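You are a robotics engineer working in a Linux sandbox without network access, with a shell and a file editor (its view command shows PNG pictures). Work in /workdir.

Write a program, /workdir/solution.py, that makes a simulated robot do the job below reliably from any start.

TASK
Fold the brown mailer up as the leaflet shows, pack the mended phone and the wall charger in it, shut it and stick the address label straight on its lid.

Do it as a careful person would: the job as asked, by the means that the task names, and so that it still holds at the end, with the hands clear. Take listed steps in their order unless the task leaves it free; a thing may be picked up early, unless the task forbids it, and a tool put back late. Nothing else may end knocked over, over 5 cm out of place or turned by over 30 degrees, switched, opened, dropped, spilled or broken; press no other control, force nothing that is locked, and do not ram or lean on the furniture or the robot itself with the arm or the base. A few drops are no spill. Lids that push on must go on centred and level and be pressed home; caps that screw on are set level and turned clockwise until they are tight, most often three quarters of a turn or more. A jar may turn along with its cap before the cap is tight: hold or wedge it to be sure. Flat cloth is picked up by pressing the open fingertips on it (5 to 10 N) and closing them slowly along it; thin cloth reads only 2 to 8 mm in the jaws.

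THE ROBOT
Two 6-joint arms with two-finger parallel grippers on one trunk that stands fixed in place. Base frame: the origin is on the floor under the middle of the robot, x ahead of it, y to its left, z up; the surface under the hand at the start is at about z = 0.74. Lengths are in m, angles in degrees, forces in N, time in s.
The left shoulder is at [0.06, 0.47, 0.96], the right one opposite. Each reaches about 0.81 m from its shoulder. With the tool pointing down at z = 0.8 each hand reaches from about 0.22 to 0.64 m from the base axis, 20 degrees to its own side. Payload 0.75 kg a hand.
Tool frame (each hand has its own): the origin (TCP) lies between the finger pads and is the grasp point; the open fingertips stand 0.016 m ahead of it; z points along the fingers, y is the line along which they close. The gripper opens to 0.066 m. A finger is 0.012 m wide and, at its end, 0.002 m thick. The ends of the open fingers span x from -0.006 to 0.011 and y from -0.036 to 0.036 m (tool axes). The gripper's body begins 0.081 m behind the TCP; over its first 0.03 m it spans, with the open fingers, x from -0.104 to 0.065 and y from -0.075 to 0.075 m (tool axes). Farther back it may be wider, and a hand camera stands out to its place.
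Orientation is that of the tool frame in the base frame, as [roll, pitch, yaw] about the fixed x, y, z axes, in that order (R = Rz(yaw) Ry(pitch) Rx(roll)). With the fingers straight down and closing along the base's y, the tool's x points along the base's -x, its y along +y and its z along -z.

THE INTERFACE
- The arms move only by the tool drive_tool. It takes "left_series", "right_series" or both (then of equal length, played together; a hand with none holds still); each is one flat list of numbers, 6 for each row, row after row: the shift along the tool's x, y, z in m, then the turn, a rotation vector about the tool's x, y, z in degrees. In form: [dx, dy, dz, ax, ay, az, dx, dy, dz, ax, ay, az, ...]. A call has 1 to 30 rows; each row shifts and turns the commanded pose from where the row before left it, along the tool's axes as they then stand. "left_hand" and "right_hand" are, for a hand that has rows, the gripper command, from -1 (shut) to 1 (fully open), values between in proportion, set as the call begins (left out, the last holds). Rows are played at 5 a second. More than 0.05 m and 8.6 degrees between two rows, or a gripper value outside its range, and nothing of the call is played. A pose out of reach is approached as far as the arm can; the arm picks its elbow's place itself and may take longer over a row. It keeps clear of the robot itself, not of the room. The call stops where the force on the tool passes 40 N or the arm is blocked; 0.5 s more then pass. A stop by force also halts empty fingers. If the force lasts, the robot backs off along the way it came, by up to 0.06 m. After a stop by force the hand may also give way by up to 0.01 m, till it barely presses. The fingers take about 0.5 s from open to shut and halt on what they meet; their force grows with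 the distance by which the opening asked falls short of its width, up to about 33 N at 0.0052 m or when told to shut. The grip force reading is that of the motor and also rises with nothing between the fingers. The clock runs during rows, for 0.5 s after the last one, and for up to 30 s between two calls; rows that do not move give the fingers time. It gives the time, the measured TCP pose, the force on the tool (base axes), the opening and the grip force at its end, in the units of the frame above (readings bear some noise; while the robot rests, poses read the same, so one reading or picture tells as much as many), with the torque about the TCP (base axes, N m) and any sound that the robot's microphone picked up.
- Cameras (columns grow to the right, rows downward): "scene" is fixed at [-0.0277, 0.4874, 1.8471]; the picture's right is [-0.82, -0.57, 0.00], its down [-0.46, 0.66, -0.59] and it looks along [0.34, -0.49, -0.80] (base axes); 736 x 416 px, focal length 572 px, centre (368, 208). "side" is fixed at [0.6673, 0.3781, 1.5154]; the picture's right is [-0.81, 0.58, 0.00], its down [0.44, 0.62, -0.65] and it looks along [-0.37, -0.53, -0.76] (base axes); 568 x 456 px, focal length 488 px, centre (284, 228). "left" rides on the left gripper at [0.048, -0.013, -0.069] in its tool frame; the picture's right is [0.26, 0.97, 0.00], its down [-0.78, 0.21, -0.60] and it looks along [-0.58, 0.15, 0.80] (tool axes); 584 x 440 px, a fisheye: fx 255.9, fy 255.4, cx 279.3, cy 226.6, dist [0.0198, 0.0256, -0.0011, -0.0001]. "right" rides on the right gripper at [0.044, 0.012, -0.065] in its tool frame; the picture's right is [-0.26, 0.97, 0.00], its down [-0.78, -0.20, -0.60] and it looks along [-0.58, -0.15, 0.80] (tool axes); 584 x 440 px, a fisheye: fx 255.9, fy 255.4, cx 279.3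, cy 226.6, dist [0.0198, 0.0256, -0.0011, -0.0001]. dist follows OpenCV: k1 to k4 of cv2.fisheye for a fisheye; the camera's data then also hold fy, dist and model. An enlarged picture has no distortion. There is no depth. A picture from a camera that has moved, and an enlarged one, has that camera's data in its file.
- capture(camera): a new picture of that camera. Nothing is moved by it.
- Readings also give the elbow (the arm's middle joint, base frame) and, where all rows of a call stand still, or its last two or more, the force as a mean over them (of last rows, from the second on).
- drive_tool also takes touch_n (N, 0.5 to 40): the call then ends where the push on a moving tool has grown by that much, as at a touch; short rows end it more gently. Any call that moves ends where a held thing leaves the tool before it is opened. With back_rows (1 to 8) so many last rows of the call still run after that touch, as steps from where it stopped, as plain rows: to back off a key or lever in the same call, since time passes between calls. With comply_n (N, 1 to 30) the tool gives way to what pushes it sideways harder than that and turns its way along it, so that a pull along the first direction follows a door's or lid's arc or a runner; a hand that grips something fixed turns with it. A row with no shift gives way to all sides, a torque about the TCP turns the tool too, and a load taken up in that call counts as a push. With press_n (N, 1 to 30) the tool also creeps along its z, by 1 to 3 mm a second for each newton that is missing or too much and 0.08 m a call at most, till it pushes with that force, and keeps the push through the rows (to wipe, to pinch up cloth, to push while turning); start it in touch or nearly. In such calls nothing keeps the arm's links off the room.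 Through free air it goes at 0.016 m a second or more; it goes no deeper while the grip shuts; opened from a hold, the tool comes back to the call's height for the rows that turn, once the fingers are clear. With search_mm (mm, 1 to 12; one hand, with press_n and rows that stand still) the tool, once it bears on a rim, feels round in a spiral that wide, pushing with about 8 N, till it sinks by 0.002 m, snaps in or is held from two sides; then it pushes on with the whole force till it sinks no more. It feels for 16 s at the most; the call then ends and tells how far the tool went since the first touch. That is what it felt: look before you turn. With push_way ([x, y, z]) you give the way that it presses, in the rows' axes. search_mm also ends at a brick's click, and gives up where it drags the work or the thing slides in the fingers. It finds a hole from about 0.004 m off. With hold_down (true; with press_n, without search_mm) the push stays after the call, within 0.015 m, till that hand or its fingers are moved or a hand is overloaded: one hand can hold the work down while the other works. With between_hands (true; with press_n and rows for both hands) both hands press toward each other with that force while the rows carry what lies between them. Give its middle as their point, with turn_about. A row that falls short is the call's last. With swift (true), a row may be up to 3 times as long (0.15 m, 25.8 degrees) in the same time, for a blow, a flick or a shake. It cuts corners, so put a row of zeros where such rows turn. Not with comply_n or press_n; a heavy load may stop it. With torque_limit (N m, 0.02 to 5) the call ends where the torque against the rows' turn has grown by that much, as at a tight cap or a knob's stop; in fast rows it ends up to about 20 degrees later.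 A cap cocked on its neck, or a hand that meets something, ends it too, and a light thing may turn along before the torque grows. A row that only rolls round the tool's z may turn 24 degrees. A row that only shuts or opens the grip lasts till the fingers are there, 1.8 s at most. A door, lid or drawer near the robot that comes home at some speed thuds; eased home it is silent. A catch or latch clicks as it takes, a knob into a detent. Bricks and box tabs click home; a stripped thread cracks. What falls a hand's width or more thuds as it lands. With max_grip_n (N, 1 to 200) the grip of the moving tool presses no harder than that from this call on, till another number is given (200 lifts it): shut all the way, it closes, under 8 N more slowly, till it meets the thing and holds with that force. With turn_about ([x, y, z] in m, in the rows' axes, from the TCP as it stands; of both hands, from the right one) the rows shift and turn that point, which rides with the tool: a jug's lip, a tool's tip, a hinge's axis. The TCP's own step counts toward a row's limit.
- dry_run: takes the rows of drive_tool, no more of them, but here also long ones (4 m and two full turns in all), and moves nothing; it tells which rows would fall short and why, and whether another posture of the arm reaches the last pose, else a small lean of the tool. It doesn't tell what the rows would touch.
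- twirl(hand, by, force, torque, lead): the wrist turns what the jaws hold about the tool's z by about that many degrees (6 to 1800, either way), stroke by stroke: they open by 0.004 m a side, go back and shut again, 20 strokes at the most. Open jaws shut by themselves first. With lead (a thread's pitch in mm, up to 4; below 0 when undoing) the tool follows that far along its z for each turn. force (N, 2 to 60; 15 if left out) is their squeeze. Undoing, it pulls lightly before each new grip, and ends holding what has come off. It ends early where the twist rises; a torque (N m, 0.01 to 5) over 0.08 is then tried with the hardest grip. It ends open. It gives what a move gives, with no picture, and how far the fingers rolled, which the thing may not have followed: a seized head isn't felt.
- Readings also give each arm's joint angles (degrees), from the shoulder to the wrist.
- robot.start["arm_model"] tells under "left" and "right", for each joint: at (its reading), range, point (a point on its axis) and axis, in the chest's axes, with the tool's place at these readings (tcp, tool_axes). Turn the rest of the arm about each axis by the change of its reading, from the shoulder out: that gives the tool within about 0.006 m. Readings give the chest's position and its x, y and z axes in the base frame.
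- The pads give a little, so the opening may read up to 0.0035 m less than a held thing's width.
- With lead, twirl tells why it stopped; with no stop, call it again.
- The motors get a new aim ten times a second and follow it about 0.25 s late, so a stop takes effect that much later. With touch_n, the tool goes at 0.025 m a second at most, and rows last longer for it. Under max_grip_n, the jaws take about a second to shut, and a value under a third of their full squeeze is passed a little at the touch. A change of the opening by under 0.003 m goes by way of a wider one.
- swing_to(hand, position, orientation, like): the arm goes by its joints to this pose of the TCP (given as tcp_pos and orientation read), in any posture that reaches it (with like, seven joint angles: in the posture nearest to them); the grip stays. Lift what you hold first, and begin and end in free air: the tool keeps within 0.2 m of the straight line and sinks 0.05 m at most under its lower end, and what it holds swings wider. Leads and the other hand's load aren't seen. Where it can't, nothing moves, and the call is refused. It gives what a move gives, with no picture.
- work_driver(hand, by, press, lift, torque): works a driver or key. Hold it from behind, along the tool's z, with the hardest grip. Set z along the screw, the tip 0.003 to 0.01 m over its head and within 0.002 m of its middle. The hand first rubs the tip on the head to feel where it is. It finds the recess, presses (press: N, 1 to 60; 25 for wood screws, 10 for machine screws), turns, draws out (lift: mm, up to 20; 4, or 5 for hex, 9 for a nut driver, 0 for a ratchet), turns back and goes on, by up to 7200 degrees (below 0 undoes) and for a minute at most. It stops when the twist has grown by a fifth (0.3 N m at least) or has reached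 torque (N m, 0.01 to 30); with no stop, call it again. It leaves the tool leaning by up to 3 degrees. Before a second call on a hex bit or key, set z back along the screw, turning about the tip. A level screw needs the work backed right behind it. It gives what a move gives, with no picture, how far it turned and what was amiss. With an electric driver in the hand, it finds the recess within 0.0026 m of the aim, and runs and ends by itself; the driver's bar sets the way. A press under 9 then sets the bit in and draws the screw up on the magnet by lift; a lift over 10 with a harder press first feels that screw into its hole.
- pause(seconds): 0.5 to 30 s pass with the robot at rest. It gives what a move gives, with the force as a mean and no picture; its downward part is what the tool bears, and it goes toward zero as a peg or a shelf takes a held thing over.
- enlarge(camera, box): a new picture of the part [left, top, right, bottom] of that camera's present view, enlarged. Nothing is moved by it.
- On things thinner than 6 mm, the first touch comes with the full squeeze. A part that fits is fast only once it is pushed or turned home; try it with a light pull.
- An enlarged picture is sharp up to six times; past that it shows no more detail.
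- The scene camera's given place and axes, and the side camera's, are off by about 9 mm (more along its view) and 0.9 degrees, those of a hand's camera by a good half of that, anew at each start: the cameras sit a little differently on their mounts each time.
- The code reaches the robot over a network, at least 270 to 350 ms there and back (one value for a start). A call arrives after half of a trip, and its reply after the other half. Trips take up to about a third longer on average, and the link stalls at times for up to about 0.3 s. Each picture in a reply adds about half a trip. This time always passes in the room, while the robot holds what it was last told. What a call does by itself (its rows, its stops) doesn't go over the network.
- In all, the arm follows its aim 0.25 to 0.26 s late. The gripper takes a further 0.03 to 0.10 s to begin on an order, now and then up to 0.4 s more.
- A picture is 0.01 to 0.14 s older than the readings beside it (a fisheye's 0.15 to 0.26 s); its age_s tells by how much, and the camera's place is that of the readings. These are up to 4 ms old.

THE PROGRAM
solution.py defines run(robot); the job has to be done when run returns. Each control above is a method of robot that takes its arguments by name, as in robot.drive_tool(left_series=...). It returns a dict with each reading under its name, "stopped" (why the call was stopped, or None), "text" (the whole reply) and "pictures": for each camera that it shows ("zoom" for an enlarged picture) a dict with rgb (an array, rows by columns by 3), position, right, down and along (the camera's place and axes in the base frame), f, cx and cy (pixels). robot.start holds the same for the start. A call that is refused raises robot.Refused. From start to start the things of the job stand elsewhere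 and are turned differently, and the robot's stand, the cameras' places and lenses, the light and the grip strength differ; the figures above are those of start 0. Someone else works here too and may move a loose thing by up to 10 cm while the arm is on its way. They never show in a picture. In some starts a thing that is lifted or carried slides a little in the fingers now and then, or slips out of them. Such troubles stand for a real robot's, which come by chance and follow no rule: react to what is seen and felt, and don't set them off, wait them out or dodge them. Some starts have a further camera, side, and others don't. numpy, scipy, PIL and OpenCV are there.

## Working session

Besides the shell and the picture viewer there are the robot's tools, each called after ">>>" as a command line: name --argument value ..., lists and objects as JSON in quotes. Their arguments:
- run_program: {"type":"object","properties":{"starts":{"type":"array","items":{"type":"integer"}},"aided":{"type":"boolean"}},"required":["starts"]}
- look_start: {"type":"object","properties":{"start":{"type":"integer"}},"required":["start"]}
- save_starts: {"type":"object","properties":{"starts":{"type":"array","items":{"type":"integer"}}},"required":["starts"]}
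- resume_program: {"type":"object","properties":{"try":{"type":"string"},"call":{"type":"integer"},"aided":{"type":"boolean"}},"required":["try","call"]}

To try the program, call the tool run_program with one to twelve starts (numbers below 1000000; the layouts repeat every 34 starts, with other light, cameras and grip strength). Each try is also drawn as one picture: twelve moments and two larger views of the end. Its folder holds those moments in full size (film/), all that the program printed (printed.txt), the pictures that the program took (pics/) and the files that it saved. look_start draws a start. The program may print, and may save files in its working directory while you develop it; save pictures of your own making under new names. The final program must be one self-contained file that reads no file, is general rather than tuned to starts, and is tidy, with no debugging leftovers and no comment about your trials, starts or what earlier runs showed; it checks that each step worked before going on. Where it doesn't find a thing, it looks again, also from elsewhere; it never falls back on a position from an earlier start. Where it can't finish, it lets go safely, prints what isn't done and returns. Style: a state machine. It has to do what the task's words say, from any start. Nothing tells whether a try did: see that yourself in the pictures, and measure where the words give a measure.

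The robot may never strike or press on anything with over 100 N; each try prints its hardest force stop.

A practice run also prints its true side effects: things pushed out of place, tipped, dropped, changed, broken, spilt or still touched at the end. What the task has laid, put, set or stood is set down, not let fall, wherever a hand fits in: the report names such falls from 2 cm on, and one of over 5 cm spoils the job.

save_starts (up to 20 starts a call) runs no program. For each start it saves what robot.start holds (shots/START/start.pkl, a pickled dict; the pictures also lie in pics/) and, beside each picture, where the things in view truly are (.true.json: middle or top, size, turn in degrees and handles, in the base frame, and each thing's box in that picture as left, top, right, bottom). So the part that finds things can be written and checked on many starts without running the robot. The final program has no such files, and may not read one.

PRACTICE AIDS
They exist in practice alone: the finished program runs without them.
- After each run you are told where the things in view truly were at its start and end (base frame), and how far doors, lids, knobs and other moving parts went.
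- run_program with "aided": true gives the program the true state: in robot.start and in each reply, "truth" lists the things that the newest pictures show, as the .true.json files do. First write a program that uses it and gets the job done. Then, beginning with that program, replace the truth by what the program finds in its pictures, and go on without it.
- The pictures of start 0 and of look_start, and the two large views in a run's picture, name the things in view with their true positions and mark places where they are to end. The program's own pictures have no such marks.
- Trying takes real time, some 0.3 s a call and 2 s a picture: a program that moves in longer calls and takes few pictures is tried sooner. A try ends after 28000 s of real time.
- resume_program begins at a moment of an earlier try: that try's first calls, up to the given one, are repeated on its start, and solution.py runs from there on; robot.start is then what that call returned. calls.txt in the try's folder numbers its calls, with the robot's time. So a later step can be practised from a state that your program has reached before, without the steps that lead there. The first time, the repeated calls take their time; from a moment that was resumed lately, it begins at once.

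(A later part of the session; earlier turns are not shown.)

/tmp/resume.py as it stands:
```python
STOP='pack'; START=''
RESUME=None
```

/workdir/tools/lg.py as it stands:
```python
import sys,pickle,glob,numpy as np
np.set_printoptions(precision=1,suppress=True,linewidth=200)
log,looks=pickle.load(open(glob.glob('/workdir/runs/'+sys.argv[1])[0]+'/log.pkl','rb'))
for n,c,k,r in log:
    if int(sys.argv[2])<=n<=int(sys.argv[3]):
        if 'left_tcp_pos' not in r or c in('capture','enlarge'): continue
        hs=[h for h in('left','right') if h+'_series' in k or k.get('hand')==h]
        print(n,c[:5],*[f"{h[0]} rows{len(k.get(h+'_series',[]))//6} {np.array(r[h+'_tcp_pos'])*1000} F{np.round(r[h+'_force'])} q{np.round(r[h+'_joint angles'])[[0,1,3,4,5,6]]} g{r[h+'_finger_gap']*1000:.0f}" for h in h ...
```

```bash
cd /workdir; for k in 12 3 20; do grep -c squeezed runs/080_start$k/out.txt;  sed -n '/fold_ears/,$p' runs/080_start$k/out.txt | grep -v "^  #.* look \(box([-0-9,]*) \|front=..\)$\|^room.* 16$" | cut -c1-110 | head -50; done; tail -14 runs/080_start1/out.txt | cut -c1-170; python3 tools/lg.py 080_start1 114 126
```

```text
1
== #283 t394 fold_ears
  #292 look box(-1,-8,0) back=77 front=89
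  #318 look back=74 front=90 lid=0
 #328 20 F1.3 l -116,47,29 e(3,-3,2) g0.0/26 Lbear=20 back=93
 #331 50 F2.5 l -110,40,32 e(0,9,4) g0.0/26 box(-2,-2,1,t3) Lbear=26 back=96 front=94
 #332 90 F2.6 l -92,47,32 e(-4,27,4) g0.0/26 box(-3,-3,2,t6) front=97
 #333 130 F1.9 l -81,55,25 e(-12,33,-3) g0.0/26 box(-1,-1,-0,t1) Lwing=2 back=98 front=92
 #334 160 F0.5 l -76,62,24 e(-15,33,-4) g0.0/25 box(2,1,-3) 
  #338 look box(-6,-6,2) Lbear=12 Lwing=-1 back=80
  !! [('fold_ears', 1687), ('expect', 1528)] 
fold_ears: the left back ear stands at 12 degrees
== #347 t477 fold_ears
  #356 look back=77 front=89
 #367 20 F1.3 l -117,46,27 e(2,-5,-0) g0.0/26 Lbear=28 back=86
 #368 50 F0.9 l -108,28,30 e(2,-3,2) g0.0/26 Lbear=57 back=89
 #369 90 F0.9 l -89,20,27 e(-0,0,-1) g0.0/26 Lbear=90
 #370 130 F0.9 l -69,25,27 e(-2,1,-1) g0.0/26 Lbear=128 back=86
 #371 160 F0.8 l -59,35,25 e(-2,1,-2) g0.0/26 Lbear=146 back=70
  #375 look Lbear=74
route 19 -3
 #387 20 F1.4 l -122,-47,29 e(-2,3,2) g0.0/26 Lfear=19
 #388 50 F1.4 l -111,-30,29 e(-1,-1,2) g0.0/26 Lfear=46
 #389 90 F1.3 l -89,-19,28 e(-0,-1,1) g0.0/25 Lfear=87
 #390 130 F1.0 l -68,-27,28 e(0,-5,1) g0.0/26 Lfear=139
 #391 160 F0.8 l -60,-29,28 e(-1,-2,1) g0.0/26 Lfear=152
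  #396 look Lfear=80
  #412 look Lwing=2 back=80
  #420 look box(-1,-3,1) back=77
  #439 look box(0,-2,0) back=75 front=89
 #444 20 F1.4 r 119,47,28 e(-0,-2,1) g0.0/26 back=88 Rbear=19
 #445 50 F1.2 r 109,29,29 e(-1,-2,1) g0.0/26 back=93 Rbear=51
 #446 90 F1.4 r 91,23,30 e(2,4,2) g0.0/26 Rbear=84 Rwing=2
 #448 130 F1.9 r 79,33,31 e(10,12,3) g0.0/25 box(-4,3,5) Rbear=95 Rwing=13
 #449 160 F1.4 r 74,47,32 e(15,16,4) g0.0/26 box(-7,5,8) back=90 Rbear=98
  #453 look box(2,-3,-0) Rbear=53 Rwing=1
  !! [('fold_ears', 1687), ('expect', 1528)] 
fold_ears: the right back ear stands at 53 degrees
  #463 look back=80 front=82
== #463 t640 end {'Louter': 0, 'Ltop': 1, 'Lbear': 74, 'Linner': 0, 'Lfear': 79, 'Lwing': 1, 'back': 80, 'fron
1
== #312 t447 fold_ears
  #323 look box(1,-5,-0) back=78 front=90
  #349 look back=75 front=90
aside phone [   0.6   -0.2 -180. ] 0.10259333685218391 0.013058722677782977
== #380 t544 fold_ears
  #391 look box(-2,-1,0) front=89
route 10 -1
 #403 20 F1.3 l -118,46,26 e(1,-3,-1) g0.0/25 Lbear=24 back=89
 #404 50 F1.1 l -109,29,28 e(1,-2,0) g0.0/26 Lbear=53
 #405 90 F1.2 l -90,21,28 e(-1,2,0) g0.0/26 Lbear=87 back=92
 #407 130 F1.9 l -79,31,27 e(-10,9,-1) g0.0/26 box(3,4,-4) Lbear=96 Lwing=10
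 #408 160 F1.9 l -74,39,27 e(-12,12,-0) g0.0/26 box(7,6,-8) Lwing=13
  #413 look box(-4,-4,0) Lbear=54 Lwing=1 back=82
  !! [('fold_ears', 1687), ('expect', 1528)] 
fold_ears: the left back ear stands at 54 degrees
== #423 t600 end {'Lbear': 54, 'Lwing': 1, 'back': 81, 'Louter': 0, 'Ltop': -1, 'Rbear': -10, 'lid': 7, 'Rwing
1
== #262 t395 fold_ears
  #272 look box(1,-7,0) back=79 front=90
  #293 look box(-0,2,-0) back=76 front=90
 #304 20 F1.3 l -116,46,28 e(3,-3,1) g0.0/26 Lbear=24 back=90
 #305 50 F1.1 l -108,31,28 e(2,0,1) g0.0/26 Lbear=50 back=93
 #306 90 F1.2 l -91,23,28 e(-2,4,-0) g0.0/26 Lbear=83 Lwing=2
 #307 130 F1.4 l -80,33,27 e(-7,16,-1) g0.0/25 box(5,4,-6) Lbear=91 Lwing=15
 #308 160 F0.7 l -69,47,28 e(-8,20,1) g0.0/26 box(10,6,-11) Lbear=97 Lwing=19 back=89 front=92
  #312 look box(-3,-5,-0) Lbear=51 Lwing=6 back=82 front=89
  !! [('fold_ears', 1687), ('expect', 1528)] 
fold_ears: the left back ear stands at 51 degrees
== #320 t478 fold_ears
  #327 look back=79 front=90
room left None 13
 #332 90 F1.4 l -87,19,29 e(1,-2,1) g0.0/26 Lbear=90
 #333 130 F1.3 l -67,25,28 e(0,1,1) g0.0/26 Lbear=121 back=76
 #334 160 F1.1 l -58,36,28 e(-1,2,0) g0.0/26 Lbear=143 back=67
  #338 look Lbear=73
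  !! [('fold_ears', 1687), ('expect', 1528)] 
fold_ears: the left back ear stands at 73 degrees
== #346 t521 end {'Rinner': 0, 'Rtop': 0, 'Router': 0, 'Rbear': -12, 'Rfear': -11, 'Louter': 0, 'Rwing': 1, 'L
  #93 look box(9,-9,4) 
== #93 t147 crease_front
room right None 12
 #113 landed r 98,-82,2 e(-0,0,2) g62.3/0 
 #115 squeezed r 97,-82,1 e(-1,-0,1) g52.0/26 
 #116 turned r 97,-82,5 e(-1,-3,-1) g51.6/25 front=10
 #117 turned r 97,-80,13 e(-1,-3,0) g51.6/24 front=27 Rfear=-2
  #118 STOP stopped in row 5 (right hand): the force on the tool passed its limit at 40 N (the reading
 #123 rocked r 95,-73,35 e(-3,-0,4) g57.7/1 box(-1,-1,-0,t2) Louter=2 Router=-5 Rfear=8
  !! [('crease_front', 1541), ('lever', 1568), ('work', 1043)] box(-2,-1,-1) Router=-0 Rfear=0
crease_front: stopped in row 5 (right hand): the force on the tool passed its limit at 40 N (the readings are from after the stop); the commanded pose is now the measured
  !! [('recover', 1954), ('back_off', 1061), ('go', 320)] box(-3,-1,-1) 
getting clear: the right hand cannot reach [ 0.4 -0.2  0.8]
== #126 t196 end {'Louter': 1, 'Ltop': 0, 'Lbear': 1, 'Linner': 0, 'Lfear': 1, 'back': 0, 'front': 28, 'Lwing': 0, 'lid': 0, 'Rwing': 0, 'Rbear': 0, 'Rinner': 1, 'Rtop': 
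114 drive r rows6 [ 281.9 -251.2  757.3] F[ 0. -2. 18.] q[ 47.  21. 130.  -9.  29. -64.] g56 
115 drive r rows6 [ 280.7 -251.7  756.5] F[-2. -3. 20.] q[ 47.  21. 130.  -9.  29. -64.] g52 
116 drive r rows2 [ 285.9 -254.4  760.1] F[-8. -6. 21.] q[ 44.  26. 121.  -1.  45. -73.] g52 
117 drive r rows3 [ 294.  -256.2  767.4] F[-10.  -8.  25.] q[ 41.  34. 106.   3.  68. -78.] g52 
118 drive r rows5 [ 308.5 -251.5  774. ] F[1. 1. 2.] q[ 38.  54.  79.   6. 104. -80.] g52 stopped in row 5 (right hand): the force on the to
119 swing l rows0 [299.7 -66.8 753.8] F[-1.  2.  0.] q[65. 47. 84.  8. 20. 70.] g0 
120 swing r rows0 [ 308.5 -251.5  774.4] F[ 1.  2. -0.] q[ 38.  54.  79.   6. 104. -80.] g51 
121 drive l rows1 [298.2 -64.2 754. ] F[  3. -10.   5.] q[65. 46. 84.  9. 20. 69.] g0 
122 drive r rows2 [ 307.5 -251.2  777.8] F[ 7.  6. -2.] q[ 38.  54.  80.   7. 104. -80.] g57 
123 drive r rows11 [ 302.1 -256.1  781.2] F[ 7.  6. -8.] q[ 31.  51.  86.  17. 100. -83.] g58 
124 drive r rows3 [ 315. -249.  798.] F[-7. -5.  3.] q[ 37.  52.  78.   7. 107. -80.] g58 
125 drive l rows1 [296.5 -60.2 754.1] F[ 3. -8. -5.] q[65. 46. 85.  8. 20. 69.] g0 r rows1 [ 315.5 -248.5  798.5] F[ 7.  5. -6.] q[ 37.  52.  78.   7. 107. -80.] g58 
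126 drive l rows4 [281.1 -12.7 842.7] F[ 4. -8. -3.] q[64. 28. 99.  8. 24. 69.] g0 
```

```bash
cd /workdir && ls && wc -l src/*.py && cat mk.sh
```

```text
__pycache__
cal12.pkl
exp
mk.sh
old
pics
runs
shots
solution.py
src
src_ctx6
src_ctx7
src_ctx8
src_ctx9
start0
tools
view
   130 src/base.py
   103 src/bench.py
   127 src/card.py
    68 src/dev5.py
   167 src/eyes.py
   494 src/job.py
   273 src/motion.py
   314 src/plan.py
   164 src/poses.py
    53 src/room.py
    23 src/run5.py
    44 src/shape.py
   109 src/sight.py
    22 src/truth5.py
  2091 total
# sh mk.sh truth|eyes STOP [RUN CALL [START]]
cd /workdir
python3 - "$2" "$3" "$4" "$5" <<'P' > /tmp/resume.py
import sys,glob,pickle
print('STOP=%r; START=%r'%(sys.argv[1],sys.argv[4]))
if sys.argv[2]:
    n=int(sys.argv[3]); snaps,keep=pickle.load(open(glob.glob('runs/'+sys.argv[2]+'*')[0]+'/snaps.pkl','rb')); print('RESUME=',(n,snaps[n],keep))
else: print('RESUME=None')
P
cd src; cat base.py motion.py shape.py card.py room.py eyes.py $(ls track.py things.py 2>/dev/null) poses.py bench.py sight.py plan.py job.py ${EXP:+../$EXP} /tmp/resume.py dev5.py ${1}5.py run5.py > ../solution.py; cd ..; python3 -m py_compile solution.py
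```

```bash
cd /workdir && cat src/job.py
```

```text
# ---------------------------------------------------------------- the job

ROLLING = ((80, 97, 14, 45, 0.5), (68, 91, 12, 45, 1), (58, 82, 8, 47, 1.5), (51, 71, 4, 48, 2), (48, 60, 0, 49, 2),
           (47, 50, 0, 48, 1), (52, 38, 0, 42, 1), (58, 26, 0, 34, 1), (59, 11, 0, 32, 0))   # u, z, lean, opening, force
TILTING = ((-35, 16, 0), (-20, 16, 3), (-5, 16, 15), (8, 17, 28), (16, 20, 36), (24, 23, 36))
TUCKING = ((28, 68, 26, 38), (35, 82, 33, 36), (42, 96, 40, 35), (49, 108, 46, 34), (57, 116, 50, 34), (66, 114, 51, 32),
           (74, 108, 49, 24), (80, 102, 47, 15))


class Job(Planner):
    """The states. Each looks, does what is left of its step, checks it and names the next state."""

    def __init__(self, robot):
        super().__init__(robot)
        self.packed = []

    def survey(self):
        """Find the blank, look at it from all round to learn the true places of hands and cameras, and map the table."""
        for side, arm in self.arm.items():
            self.swing(side, arm.q)
        score, box = find_blank([self.capture(name) for name in self.cameras])
        self.box = box if score > 0.35 else on_table(0.3, 0, -90)
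        pictures = self.tour()
        self.keep('tour', pictures)  #dev
        score, self.box = find_blank(pictures)
        if score < 0.3 or self.calibrate(pictures) < 5:
            raise Trouble('the flat mailer is not found')
        pictures = [p for p in pictures if p.name in SIDES or p.name in self.trusted]
        things = self.find_all(pictures)
        self.room = Room(*relief(pictures, self.box, things), things)
        return 'clear_table'

    def clear_table(self):
        """Set aside goods that lie close to the blank or where the open lid will be."""
        self.clear_away(np.vstack([card_points(self.box, self.folds), grid(np.arange(0.3, 0.58, 0.012), np.arange(-0.12, 0.2, 0.012), [TABLE])]))
        return 'crease_front'

    def expect(self, least, *creases):
        """Look at these creases; they have to be folded at least so far."""
        self.look(*creases)
        for crease in creases:
            if self.folds[crease] < least:
                raise Trouble(f'the {crease} stands at {self.folds[crease]:.0f} degrees')

    def crease_front(self):
        """Give the front wall a first bend, so that a finger can push it up."""
        self.look('front')
        if self.folds['front'] > 16:
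            return 'stand_front'
        floor = lambda s: (s, on_card(s, 62, -5, (32, 0)), 0)
        side = self.make_room({s: [floor(OTHER[s])] + [(s, across_ear(s, a, rock=rock), OPEN) for a, rock in ((-2, 0), (56, 0), (26, 22), (0, 22))]
                               for s in BOTH})
        self.park(side)
        self.press(14, floor(OTHER[side]))
        for lean in (-2, -1, -3, -2):
            self.lever(side, lean)
            self.look('front')
            if self.folds['front'] > 16:
                break
        self.lift_off(OTHER[side])
        self.park(OTHER[side], side)
        self.expect(16, 'front')
        return 'stand_front'

    def lever(self, side, lean):
        """Grip a front ear by its edges, with one fingertip in the slit beside it, and turn it about the front crease."""
        arm, at = self.arm[side], lambda *args, **more: across_ear(side, *args, **more)
        self.travel(side, self.box @ at(lean, 18 + 59 * sind(self.folds['front'])), 0.062)
        self.work(side, [at(lean, 10)], step=0.006)
        self.settle(side)
        self.look(near=side)
        self.work(side, [at(lean, 4)])
        self.settle(side)
        self.work(side, [at(lean)], step=0.003)
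        try:
            self.bear_down(14, side)
            self.st('landed', side)  #dev
            for squeeze in (20, 26):
                self.close(side, 0.042, squeeze, wait=6)
            self.st('squeezed', side)  #dev
            for angles, force in (((4, 10), 15), ((16, 22, 28), 15), ((34, 40, 46, 52, 57), 15), ((48, 40, 32, 26), 3)):
                if 0.0495 < arm.gap < 0.0545:
                    self.work(side, [at(a, 1, 53.5, arm.gap * 1000) for a in angles], (0, 0, -force), sliding=True)
                    self.st('turned', side)  #dev
                    lean = angles[-1]
            self.folds['front'] = 22 * (lean == 26)
        finally:
            self.rock_out(side)

    def rock_out(self, side):
        """Open the fingers and rock the one that is wedged in the slit out of it."""
        arm = self.arm[side]
        T = inv(self.box) @ arm.T
        lean = np.degrees(np.arcsin(-T[1, 2]))
        v = -T[1, 3] * 1000 - arm.gap * 500 * cosd(lean)
        self.work(side, [across_ear(side, lean, 1.5, v, 58)], (0, 0, 0), 0.058, wait=1, sliding=True)
        self.work(side, [across_ear(side, lean, z, v, 58, rock) for z, rock in ((2, 8), (4, 22), (6, 0), (7, 15))], (0, 0, 3), sliding=True)
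        self.st('rocked', side)  #dev
        self.work(side, [across_ear(side, lean, 25, v - 10, 58)], (0, 0, 0), step=0.008, sliding=True)

    def crease_back(self):
        """With the back wall held flat, tip the floor up by the front wall."""
        wall = lambda s: (s, on_card(s, 45, 95, (28, 8)), 0)
        needs = lambda s: [wall(OTHER[s])] + [(s, tipping(holding(s, 90), a), 0.036) for a in (0, 40, 76)]
        side = self.make_room({s: needs(s) for s in BOTH})
        other = OTHER[side]
        self.hold(side)
        self.make_room({side: needs(side)})
        grasp = self.grasp(side)[1]
        self.press(12, wall(other))
        self.work(side, [tipping(grasp, a) for a in range(4, 77, 8)], (0, 0, 0), step=0.016)
        self.st('tipped')  #dev
        self.work(side, [tipping(grasp, a) for a in (65, 52, 40)], step=0.016)
        self.relax(other)
        self.go({other: self.box @ hand(other, [120, 60, 110], (28, 0)), side: self.box @ tipping(grasp, 20)}, step=0.02)
        self.work(side, [tipping(grasp, a) for a in (10, 0)], step=0.016)
        self.folds['back'] = 30
        self.park(other)
        self.expect(21, 'back')
        self.let_go()
        return 'stand_front'

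    def stand_front(self):
        """Push the front wall over, with the floor held down, so far that it stays upright."""
        start = self.folds['front']
        if start < 14:
            return 'crease_front'
        if start > 72:
            return 'stand_back' if self.folds['back'] > 20 else 'crease_back'
        floor = lambda s: (s, on_card(s, 54, 30, (28, 0)), 0)
        side = self.make_room({s: [floor(OTHER[s]), (s, before_front(s, start, 12), 0), (s, on_front(s, 155), 0)] for s in BOTH})
        other = OTHER[side]
        self.let_go()
        self.park(side)
        self.press(16, floor(other))
        self.reach(side, raised(before_front(side, start, 12), 45), 0)
        self.work(side, [before_front(side, start, 12)], step=0.015)
        self.settle(side, within=0.002)
        for a in (a for a in (start + 1, 40, 60, 90, 120, 140, 150, 155) if a > start):
            push = self.box[:3, :3] @ (np.array([0, min(2.5 / sind(a) + 1.5, 8), 0]) if a < 70 else 2.5 * np.array([0, sind(a), cosd(a)]))
            poses = [before_front(side, x) if x < 65 else on_front(side, x) for x in np.linspace(start, a, 4)[1:]]
            self.go({side: [self.box @ T for T in poses]}, step=0.012, force={side: push, other: -16 * UP - push * [0.4, 0.4, 0]})
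            if a<95: self.st('push',side)  #dev
            start = a
        self.st('front')  #dev
        self.go({side: [self.box @ on_front(side, a) for a in np.linspace(155, 70, 8)]}, force={side: np.zeros(3), other: -16 * UP})
        self.work(side, [raised(on_front(side, 70), 40)])
        self.folds['front'] = 80
        self.lift_off(other)
        self.park(other, side)
        self.expect(72, 'front')
        return 'stand_front'

    def stand_back(self):
        """Push the lid over from behind, so far that the back wall stays upright."""
        start = min(self.folds['back'], 80) - 9
        wall = lambda s: (s, on_card(s, 160, 0, (25, 0), 180), 0.06)
        side = self.make_room({s: [wall(OTHER[s]), (s, backed(behind_back(s, start), 45), 0)]
                               + [(s, behind_back(s, a), 0) for a in (start, 60, 80, 95, 110, 125, 162)] for s in BOTH})
        self.let_go()
        self.press(15, wall(OTHER[side]))
        self.travel(side, self.box @ backed(behind_back(side, start), 45), 0)
        self.work(side, [behind_back(side, start)], step=0.015)
        for a, force in ((90, 0.5), (120, 1), (146, 3), (162, 15)):
            self.work(side, [behind_back(side, x) for x in np.linspace(start, a, 7)], force * np.array([0, -sind(a), cosd(a)]),
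                      step=0.025, wait=1)
            start = a
        self.st('back')  #dev
        self.work(side, [behind_back(side, 146)], (0, 0, 0))
        self.work(side, [behind_back(side, a) for a in np.linspace(140, 80, 10)] + [backed(behind_back(side, 80), 80)])
        self.folds['back'] = 81
        self.lift_off(OTHER[side])
        self.park(OTHER[side], side)
        self.expect(70, 'back')
        return 'fold_ears'

    def steady(self, side, needs, *grip):
        """Have the other hand hold the mailer down where this one has room for its needs."""
        self.hold(OTHER[side], *grip)
        self.make_room({side: needs})
        self.bear_down(8, OTHER[side])
        self.follow()

    def fold_ears(self):
        """Push each ear in past square, so that it springs back to square."""
        for side in SIDES:
            for wall, v in WALLS.items():
                ear = f'{side} {wall} ear'
                if self.folds[ear] > 74:
                    continue
                start = self.folds[ear]
                near = on_ear(side, wall, start, 14)
                self.steady(side, [(side, T, 0) for T in (backed(near, 40), near)]
                            + [(side, on_ear(side, wall, a), 0) for a in (0, 30, 60, 90, 160)])
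                self.travel(side, self.box @ backed(near, 40), 0)
                self.work(side, [near], step=0.015)
                self.settle(side, within=0.002)
                self.sweep(side, lambda a: on_ear(side, wall, a), lambda a: (-sind(a), -v * cosd(a), 0),
                           [start - 10] + [a for a in (20, 50, 90, 130, 160) if a > start], 1.6, 4)
                self.work(side, [on_ear(side, wall, a) for a in (135, 110, 95, 85)] + [backed(on_ear(side, wall, 85), 60)], (0, 0, 0), step=0.012)
                self.folds[ear] = 82
                self.expect(74, ear)
            self.right_back(side)
        return 'fold_sides'

    def right_back(self, side):
        """Ease the back wall upright again, if it has been drawn back."""
        if self.folds['back'] < 79 and self.holder == OTHER[side]:
            near = on_back(side, self.folds['back'], 12)
            self.steady(side, [(side, T, 0) for T in (backed(near, 70), near)])
            self.travel(side, self.box @ backed(near, 70), 0)
            self.work(side, [near], step=0.02)
            self.work(side, [on_back(side, 96)], (0, -1, 0), step=0.005)
            self.work(side, [on_back(side, 80, 6)], (0, 0, 0), step=0.004)
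            self.work(side, [backed(on_back(side, 80, 10), 70)])
            self.folds['back'] = 81
            self.look('back')

    def fold_sides(self):
        """Raise each outer wall and roll its inner wall over the ears till the tab clicks into its slot."""
        for side in BOTH:
            chain = [f'{side} {part}' for part in ('outer', 'top', 'inner')]
            if self.folds[chain[0]] > 80:
                continue
            self.steady(side, [(side, T, 0) for T in (under_side(side, 235), under_side(side, 182), on_side(side, 50), on_side(side, 92))]
                        + [(side, astride_side(side, *ROLLING[k][:4]), 0.049) for k in (0, -1)] + [(side, on_rim(side, 60), 0)])
            self.raise_side(side)
            self.roll_side(side)
            self.folds.update(dict.fromkeys(chain, 90))
            self.folds.update({f'{side} front ear': 90, f'{side} back ear': 90, 'back': 86})
            self.park(side)
            self.expect(80, chain[0])
        return 'fold_wings'

    def raise_side(self, side):
        """Tilt the mailer so that a finger gets under the flat side, and sweep that up."""
        other = OTHER[side]
        home, start = self.arm[other].goal, self.folds[f'{side} outer']
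        reach, most = (0.212, 12) if self.folds[f'{other} outer'] < 45 else (0.09, 15)
        edge = self.box @ pose([-SIGN[side] * reach, 0, 0])
        tilted = lambda a: edge @ pose(R=rot([0, -SIGN[side] * np.radians(a), 0])) @ inv(edge) @ home
        self.travel(side, self.box @ under_side(side, 235), 0)
        self.go({other: [tilted(a) for a in (4, 8, most)]}, force={other: np.zeros(3)})
        self.work(side, [under_side(side, 182)], step=0.012)
        self.go({side: [self.box @ on_side(side, a) for a in (22, 30, 38)], other: [tilted(a) for a in (8, 4, 0)]}, step=0.012)
        self.bear_down(8, other)
        self.follow()
        self.st('lowered')  #dev
        for a in (65, 92):
            self.work(side, [on_side(side, a - d) for d in (18, 9, 0)], (-0.7 * sind(a), 0, 0.7 * cosd(a)), step=0.015)
            self.follow()
        self.st('up')  #dev
        self.look(near=side)

    def roll_side(self, side):
        """One finger keeps the outer wall up while the other turns the inner wall down and closes it against the ears."""
        at = lambda *args: astride_side(side, *args)
        gently = {'max_grip_n': 25, 'sliding': True}
        self.work(side, [at(88, 100, 15, 0)])
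        self.settle(side, within=0.002, tries=2)
        for u, z, lean, gap, force in ROLLING:
            self.work(side, [at(u, z, lean, gap)], (0, 0, -force), gap / 1000, step=0.008, **gently)
            if z in (71,50,11): self.st('roll',side)  #dev
        self.work(side, [at(90 - gap, z, 0, gap) for gap, z in ((26, 11), (20, 13), (14, 15), (9, 17))], (0, 0, 1), 0,
                  step=0.004, wait=3, **gently)
        self.st('closed', side)  #dev
        clicks = self.clicks
        for k, (top, S, F) in enumerate(((17, 8, 15), (35, 12, 17), (35, 7, 14), (35, 20, 17))):
            if k:
                self.work(side, [at(78.5, 10, 0, 13)], (0, 0, 0), 0.013, sliding=True, wait=2)
                self.st('eased', side)  #dev
                self.work(side, [at(78.5, top, 0, 13)], step=0.01, sliding=True)
            self.close(side, 0, S, wait=4)
            self.work(side, [at(81, 6, 0, 9)], (0, 0, -F), step=0.003, sliding=True, wait=1)
            self.st(f'down{S}', side)  #dev
            if self.clicks > clicks:
                break
        self.relax(side)
        self.close(side, 0.03)
        self.st('open', side)  #dev
        self.work(side, [at(69, 80, 0, 30)])
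        self.work(side, [on_rim(side, 70)], gap=0, turn=8)
        self.settle(side)
        self.work(side, [on_rim(side, 61)], step=0.003)
        self.bear_down(9, side)
        self.st('rim', side)  #dev
        self.lift_off(side)

    def fold_wings(self):
        """Push each wing of the lid in past square."""
        for side, grip in (('left', (45, 25)), ('right', (20, 12))):
            wing = f'{side} wing'
            if self.folds[wing] > 84:
                continue
            start = self.folds[wing]
            near = on_wing(side, start, 34)
            self.steady(side, [(side, T, 0) for T in (backed(near, 50), near, on_wing(side, 70), on_wing(side, 172))], *grip)
            self.travel(side, self.box @ backed(near, 50), 0)
            self.work(side, [near], step=0.015)
            self.settle(side, within=0.002)
            self.sweep(side, lambda a: on_wing(side, a), lambda a: (-sind(a), -cosd(a), 0),
                       [start] + [a for a in (20, 45, 70, 100, 130, 160, 172) if a > start], 1.6, 3.5)
            self.work(side, [on_wing(side, a) for a in (150, 130, 110, 95, 85)] + [backed(on_wing(side, 85), 60)], (0, 0, 0), step=0.012)
            self.folds[wing] = 94
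            self.expect(84, wing)
        return 'fold_tuck'

    def fold_tuck(self):
        """Crease the tuck flap and lean the lid back, out of the way of the packing."""
        side = 'right'
        at = lambda lid, tuck: pinching_tuck(side, self.folds['back'], lid, tuck)
        self.look('lid', 'tuck')
        start = np.array([self.folds['lid'], self.folds['tuck']])
        self.steady(side, [(side, T, OPEN) for T in (backed(at(*start), 40), at(-46, 62), at(-92, 125))], 20, 12)
        self.travel(side, self.box @ backed(at(*start), 40), OPEN)
        self.work(side, [at(*start)], step=0.015)
        self.settle(side, within=0.002)
        if self.close(side, 0, wait=4) < 0.0008:
            raise Trouble('the tuck flap is not between the fingers')
        there_and_back = [*np.linspace(start, (-92, 125), 9)[1:], (-72, 98), (-52, 72)]
        self.work(side, [at(*folds) for folds in there_and_back], step=0.015, sliding=True)
        self.close(side, 0.04)
        self.go({side: backed(self.arm[side].goal, 50)})
        self.folds.update(lid=-48, tuck=66)
        self.park(side)
        self.look('lid', 'tuck')
        if self.folds['lid'] > -35 or self.folds['tuck'] < 50:
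            raise Trouble('the lid does not stay back')
        return 'pack'

    def pack(self):
        """Lay the phone on the floor of the box and the charger on the phone."""
        for name, floor in zip(GOODS, (CARD, CARD + SIZES['phone'][2])):
            if name in self.packed:
                continue
            self.look()
            self.find(name)
            grips = self.grips(name) or self.grips(name, mailer=False)
            if not grips:
                self.let_go()
                self.fetch(name)
            (lean, frame), spot = next(iter(grips.items())), pose([0, 0.003, floor])
            ways = {k: [('right', spot @ turn @ gripping(lean, z), 0.056) for z in (6, 90)] for k, turn in enumerate(HALF_TURNS)}
            turn = self.make_room(ways, off=[frame @ gripping(lean, z) for z in (5, 50)])
            self.let_go()
            if lean not in self.grips(name):
                self.fetch(name)
            self.pick(name, lean)
            self.go({'right': raised(self.arm['right'].goal, 30)}, step=0.015)
            self.look()
            self.put(name, self.box @ spot @ HALF_TURNS[turn] @ gripping(lean, 6), 85 - floor * 1000)
            self.check_packed(name, self.box @ spot)
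            self.packed.append(name)
        self.park('right')
        return 'shut'

    def shut(self):
        """Swing the lid over and steer the tuck flap in behind the front wall, while the other hand steadies the box."""
        side, other = 'right', 'left'
        self.look('lid', 'tuck')
        lid, stages = self.folds['lid'], TUCKING
        if lid < 85:
            first = behind_lid(side, lid, 16, 0, 22) if lid < 20 else astride_lid(side, lid, self.folds['tuck'], 30, 38)[0]
            poses = [backed(first, 60), first, behind_lid(side, *TILTING[-1]), astride_lid(side, *TUCKING[3])[0], on_lid(side, 91, -9)]
            self.make_room({side: [(other, steadying(other, 60), 0.06)] + [(side, T, OPEN) for T in poses]})
            self.let_go()
            self.press(8, (other, steadying(other, 61.5), 0.06))
            self.travel(side, self.box @ poses[0], OPEN)
            self.work(side, [first], step=0.015)
            self.settle(side, within=0.003)
            if lid < 20:
                self.work(side, [behind_lid(side, *p) for p in [(lid, 16, 0), *TILTING] if p[0] >= lid], (0, -0.7, 0), step=0.015)
            else:
                stages = [(max(lid, p[0]), *p[1:]) for p in TUCKING[1:]]
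            for stage in stages:
                T, gap = astride_lid(side, *stage)
                force = np.interp(stage[0], [28, 66], [0.7, 2.8])
                self.work(side, [T], (0, -0.1 * force, -force), gap, step=0.01, max_grip_n=12, sliding=True, wait=1)
            self.st('astride', side)  #dev
            self.work(side, [on_lid(side, 82)], gap=OPEN, sliding=True)
            self.work(side, [on_lid(side, 91)], (0, 0, -7), step=0.004, sliding=True, wait=1)
            self.work(side, [on_lid(side, 91, -9)], turn=4)
            self.work(side, [on_lid(side, 91, -9, 54)], gap=0.048, max_grip_n=5, wait=5, sliding=True)
            self.close(side, OPEN)
            self.lift_off(*SIDES)
            self.folds.update(lid=91, tuck=88, back=89, front=89)
            self.park(*BOTH)
            self.expect(85, 'lid')
        return 'stick_label'

    def stick_label(self):
        """Peel the label off its feeder, lay it on the lid from its far end on and press that end down."""
        self.look()
        frame = raised(self.find('label'), 75)
        taking = lambda grip: [('left', pinching_label(*grip, back, up), 0.024) for back, up in ((0, 0), (26, 0), (20, 60))]
        margins = {grip: self.hand_margin([frame], taking(grip), but=['label'])[0] for grip in LABEL_GRIPS}
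        watching = on_label(85, 40, 55)
        pressing = [('right', T, 0.034) for T in (watching, on_label(), dabbing(-30), dabbing(30))]
        grip = self.make_room({grip: pressing + [('left', laying(grip, *p), 0.008) for p in ((43, 30), (25,), (8,), (8, 0, 22))]
                               for grip, margin in margins.items() if margin >= min(0.004, max(margins.values()))})
        self.take_label(frame, grip)
        self.travel('right', self.box @ watching, 0)
        self.travel('left', self.box @ laying(grip, 43, 30))
        self.look()
        self.work('left', [laying(grip, 43, 10)], step=0.01)
        self.settle('left')
        fix = self.label_in_hand(grip)
        at = lambda *args: laying(grip, *args) @ fix
        self.work('left', [at(43, 8)], step=0.005, turn=3)
        self.settle('left')
        self.st('over')  #dev
        self.work('left', [at(a) for a in (43, 35, 27, 20, 14)] + [at(8, 0, -1)], step=0.005, sliding=True)
        self.borrowed = None
        self.work('right', [on_label(z=19), on_label(z=5)])
        self.work('right', [on_label(z=-1)], step=0.003)
        self.bear_down(5, 'right')
        self.close('left', 0.008)
        self.work('left', [at(8, 0, 20)], step=0.004, sliding=True)
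        self.work('left', [at(8, 50, 30)], sliding=True)
        self.park('left')
        self.lift_off('right')
        return 'press_label'

    def take_label(self, frame, grip):
        at = lambda back, up=0: frame @ pinching_label(*grip, back, up)
        self.travel('left', at(32, 35), 0.024)
        self.settle('left', within=0.002)
        before, frame = frame, raised(self.find('label', near='left'), 75)
        if np.divide(apart(before, frame), (0.015, 10)).max() > 1:
            raise Trouble('the label has been moved')
        self.go({'left': at(24)})
        self.settle('left')
        self.go({'left': at(0)}, step=0.008)
        self.settle('left')
        self.close('left', 0, wait=4)
        self.st('pinched', 'left')  #dev
        self.borrowed = 'left', at(0)
        self.arm['left'].load = label_in_fingers(grip), np.array([0.052, 0.074, 0.002])
        self.go({'left': [at(2, 8), at(6, 25)]}, step=0.005)
        self.go({'left': at(20, 70)}, step=0.01)

    def press_label(self):
        """Press the label on all over, from its far end to its near end."""
        self.look()
        self.travel('right', self.box @ dabbing(30, 20), 0.034)
        for v, gap in ((30, 0.034), (10, 0.034), (-10, 0.034), (-30, 0.034), (-30, 0), (-5, 0)):
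            self.work('right', [dabbing(v, 10)], (0, 0, 0), gap)
            self.work('right', [dabbing(v, 3), dabbing(v, -1)], step=0.004)
            self.bear_down(5, 'right')
            self.work('right', [dabbing(v, 10)], (0, 0, 0), step=0.006)
        self.park(*BOTH)
        self.expect(85, 'lid')
        self.check_label()
        return 'done'

    def recover(self):
        """Set down what is held, get both hands clear of the work and see how it stands."""
        self.holder = None
        self.relax(*SIDES)
        if self.borrowed:
            (side, T), self.borrowed = self.borrowed, None
            if self.arm[side].gap > 0.008 or side == 'left':
                self.travel(side, raised(T, 35))
                self.go({side: T}, step=0.008, sliding=True)
        for side, arm in self.arm.items():
            if arm.squeeze > 3 and arm.gap > 0.0008:
                self.close(side, min(OPEN, arm.gap + 0.02))
            if arm.T[2, 3] < TABLE + 0.14:
                self.back_off(side)
        self.park(*SIDES)
        if self.room:
            self.look(*CREASES)


def run(robot):
    job, state, failures = Job(robot), 'survey', Counter()
    while state != 'done':
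        try:
            state = getattr(job, state)()
        except Again:
            failures[state] += 1
        except (Trouble, robot.Refused) as trouble:
            print(f'{state}: {trouble}')
            failures[state] += 0.4 if isinstance(trouble, Slipped) else 1
            try:
                job.recover()
            except (Trouble, robot.Refused) as more:
                print(f'getting clear: {more}')
        if failures[state] > 6 - 4.5 * (STOP != "done"):  #dev
            return  #dev
        if failures[state] > 6:
            print(f'The job is not done: it stops at the step {state}.')
            return
```

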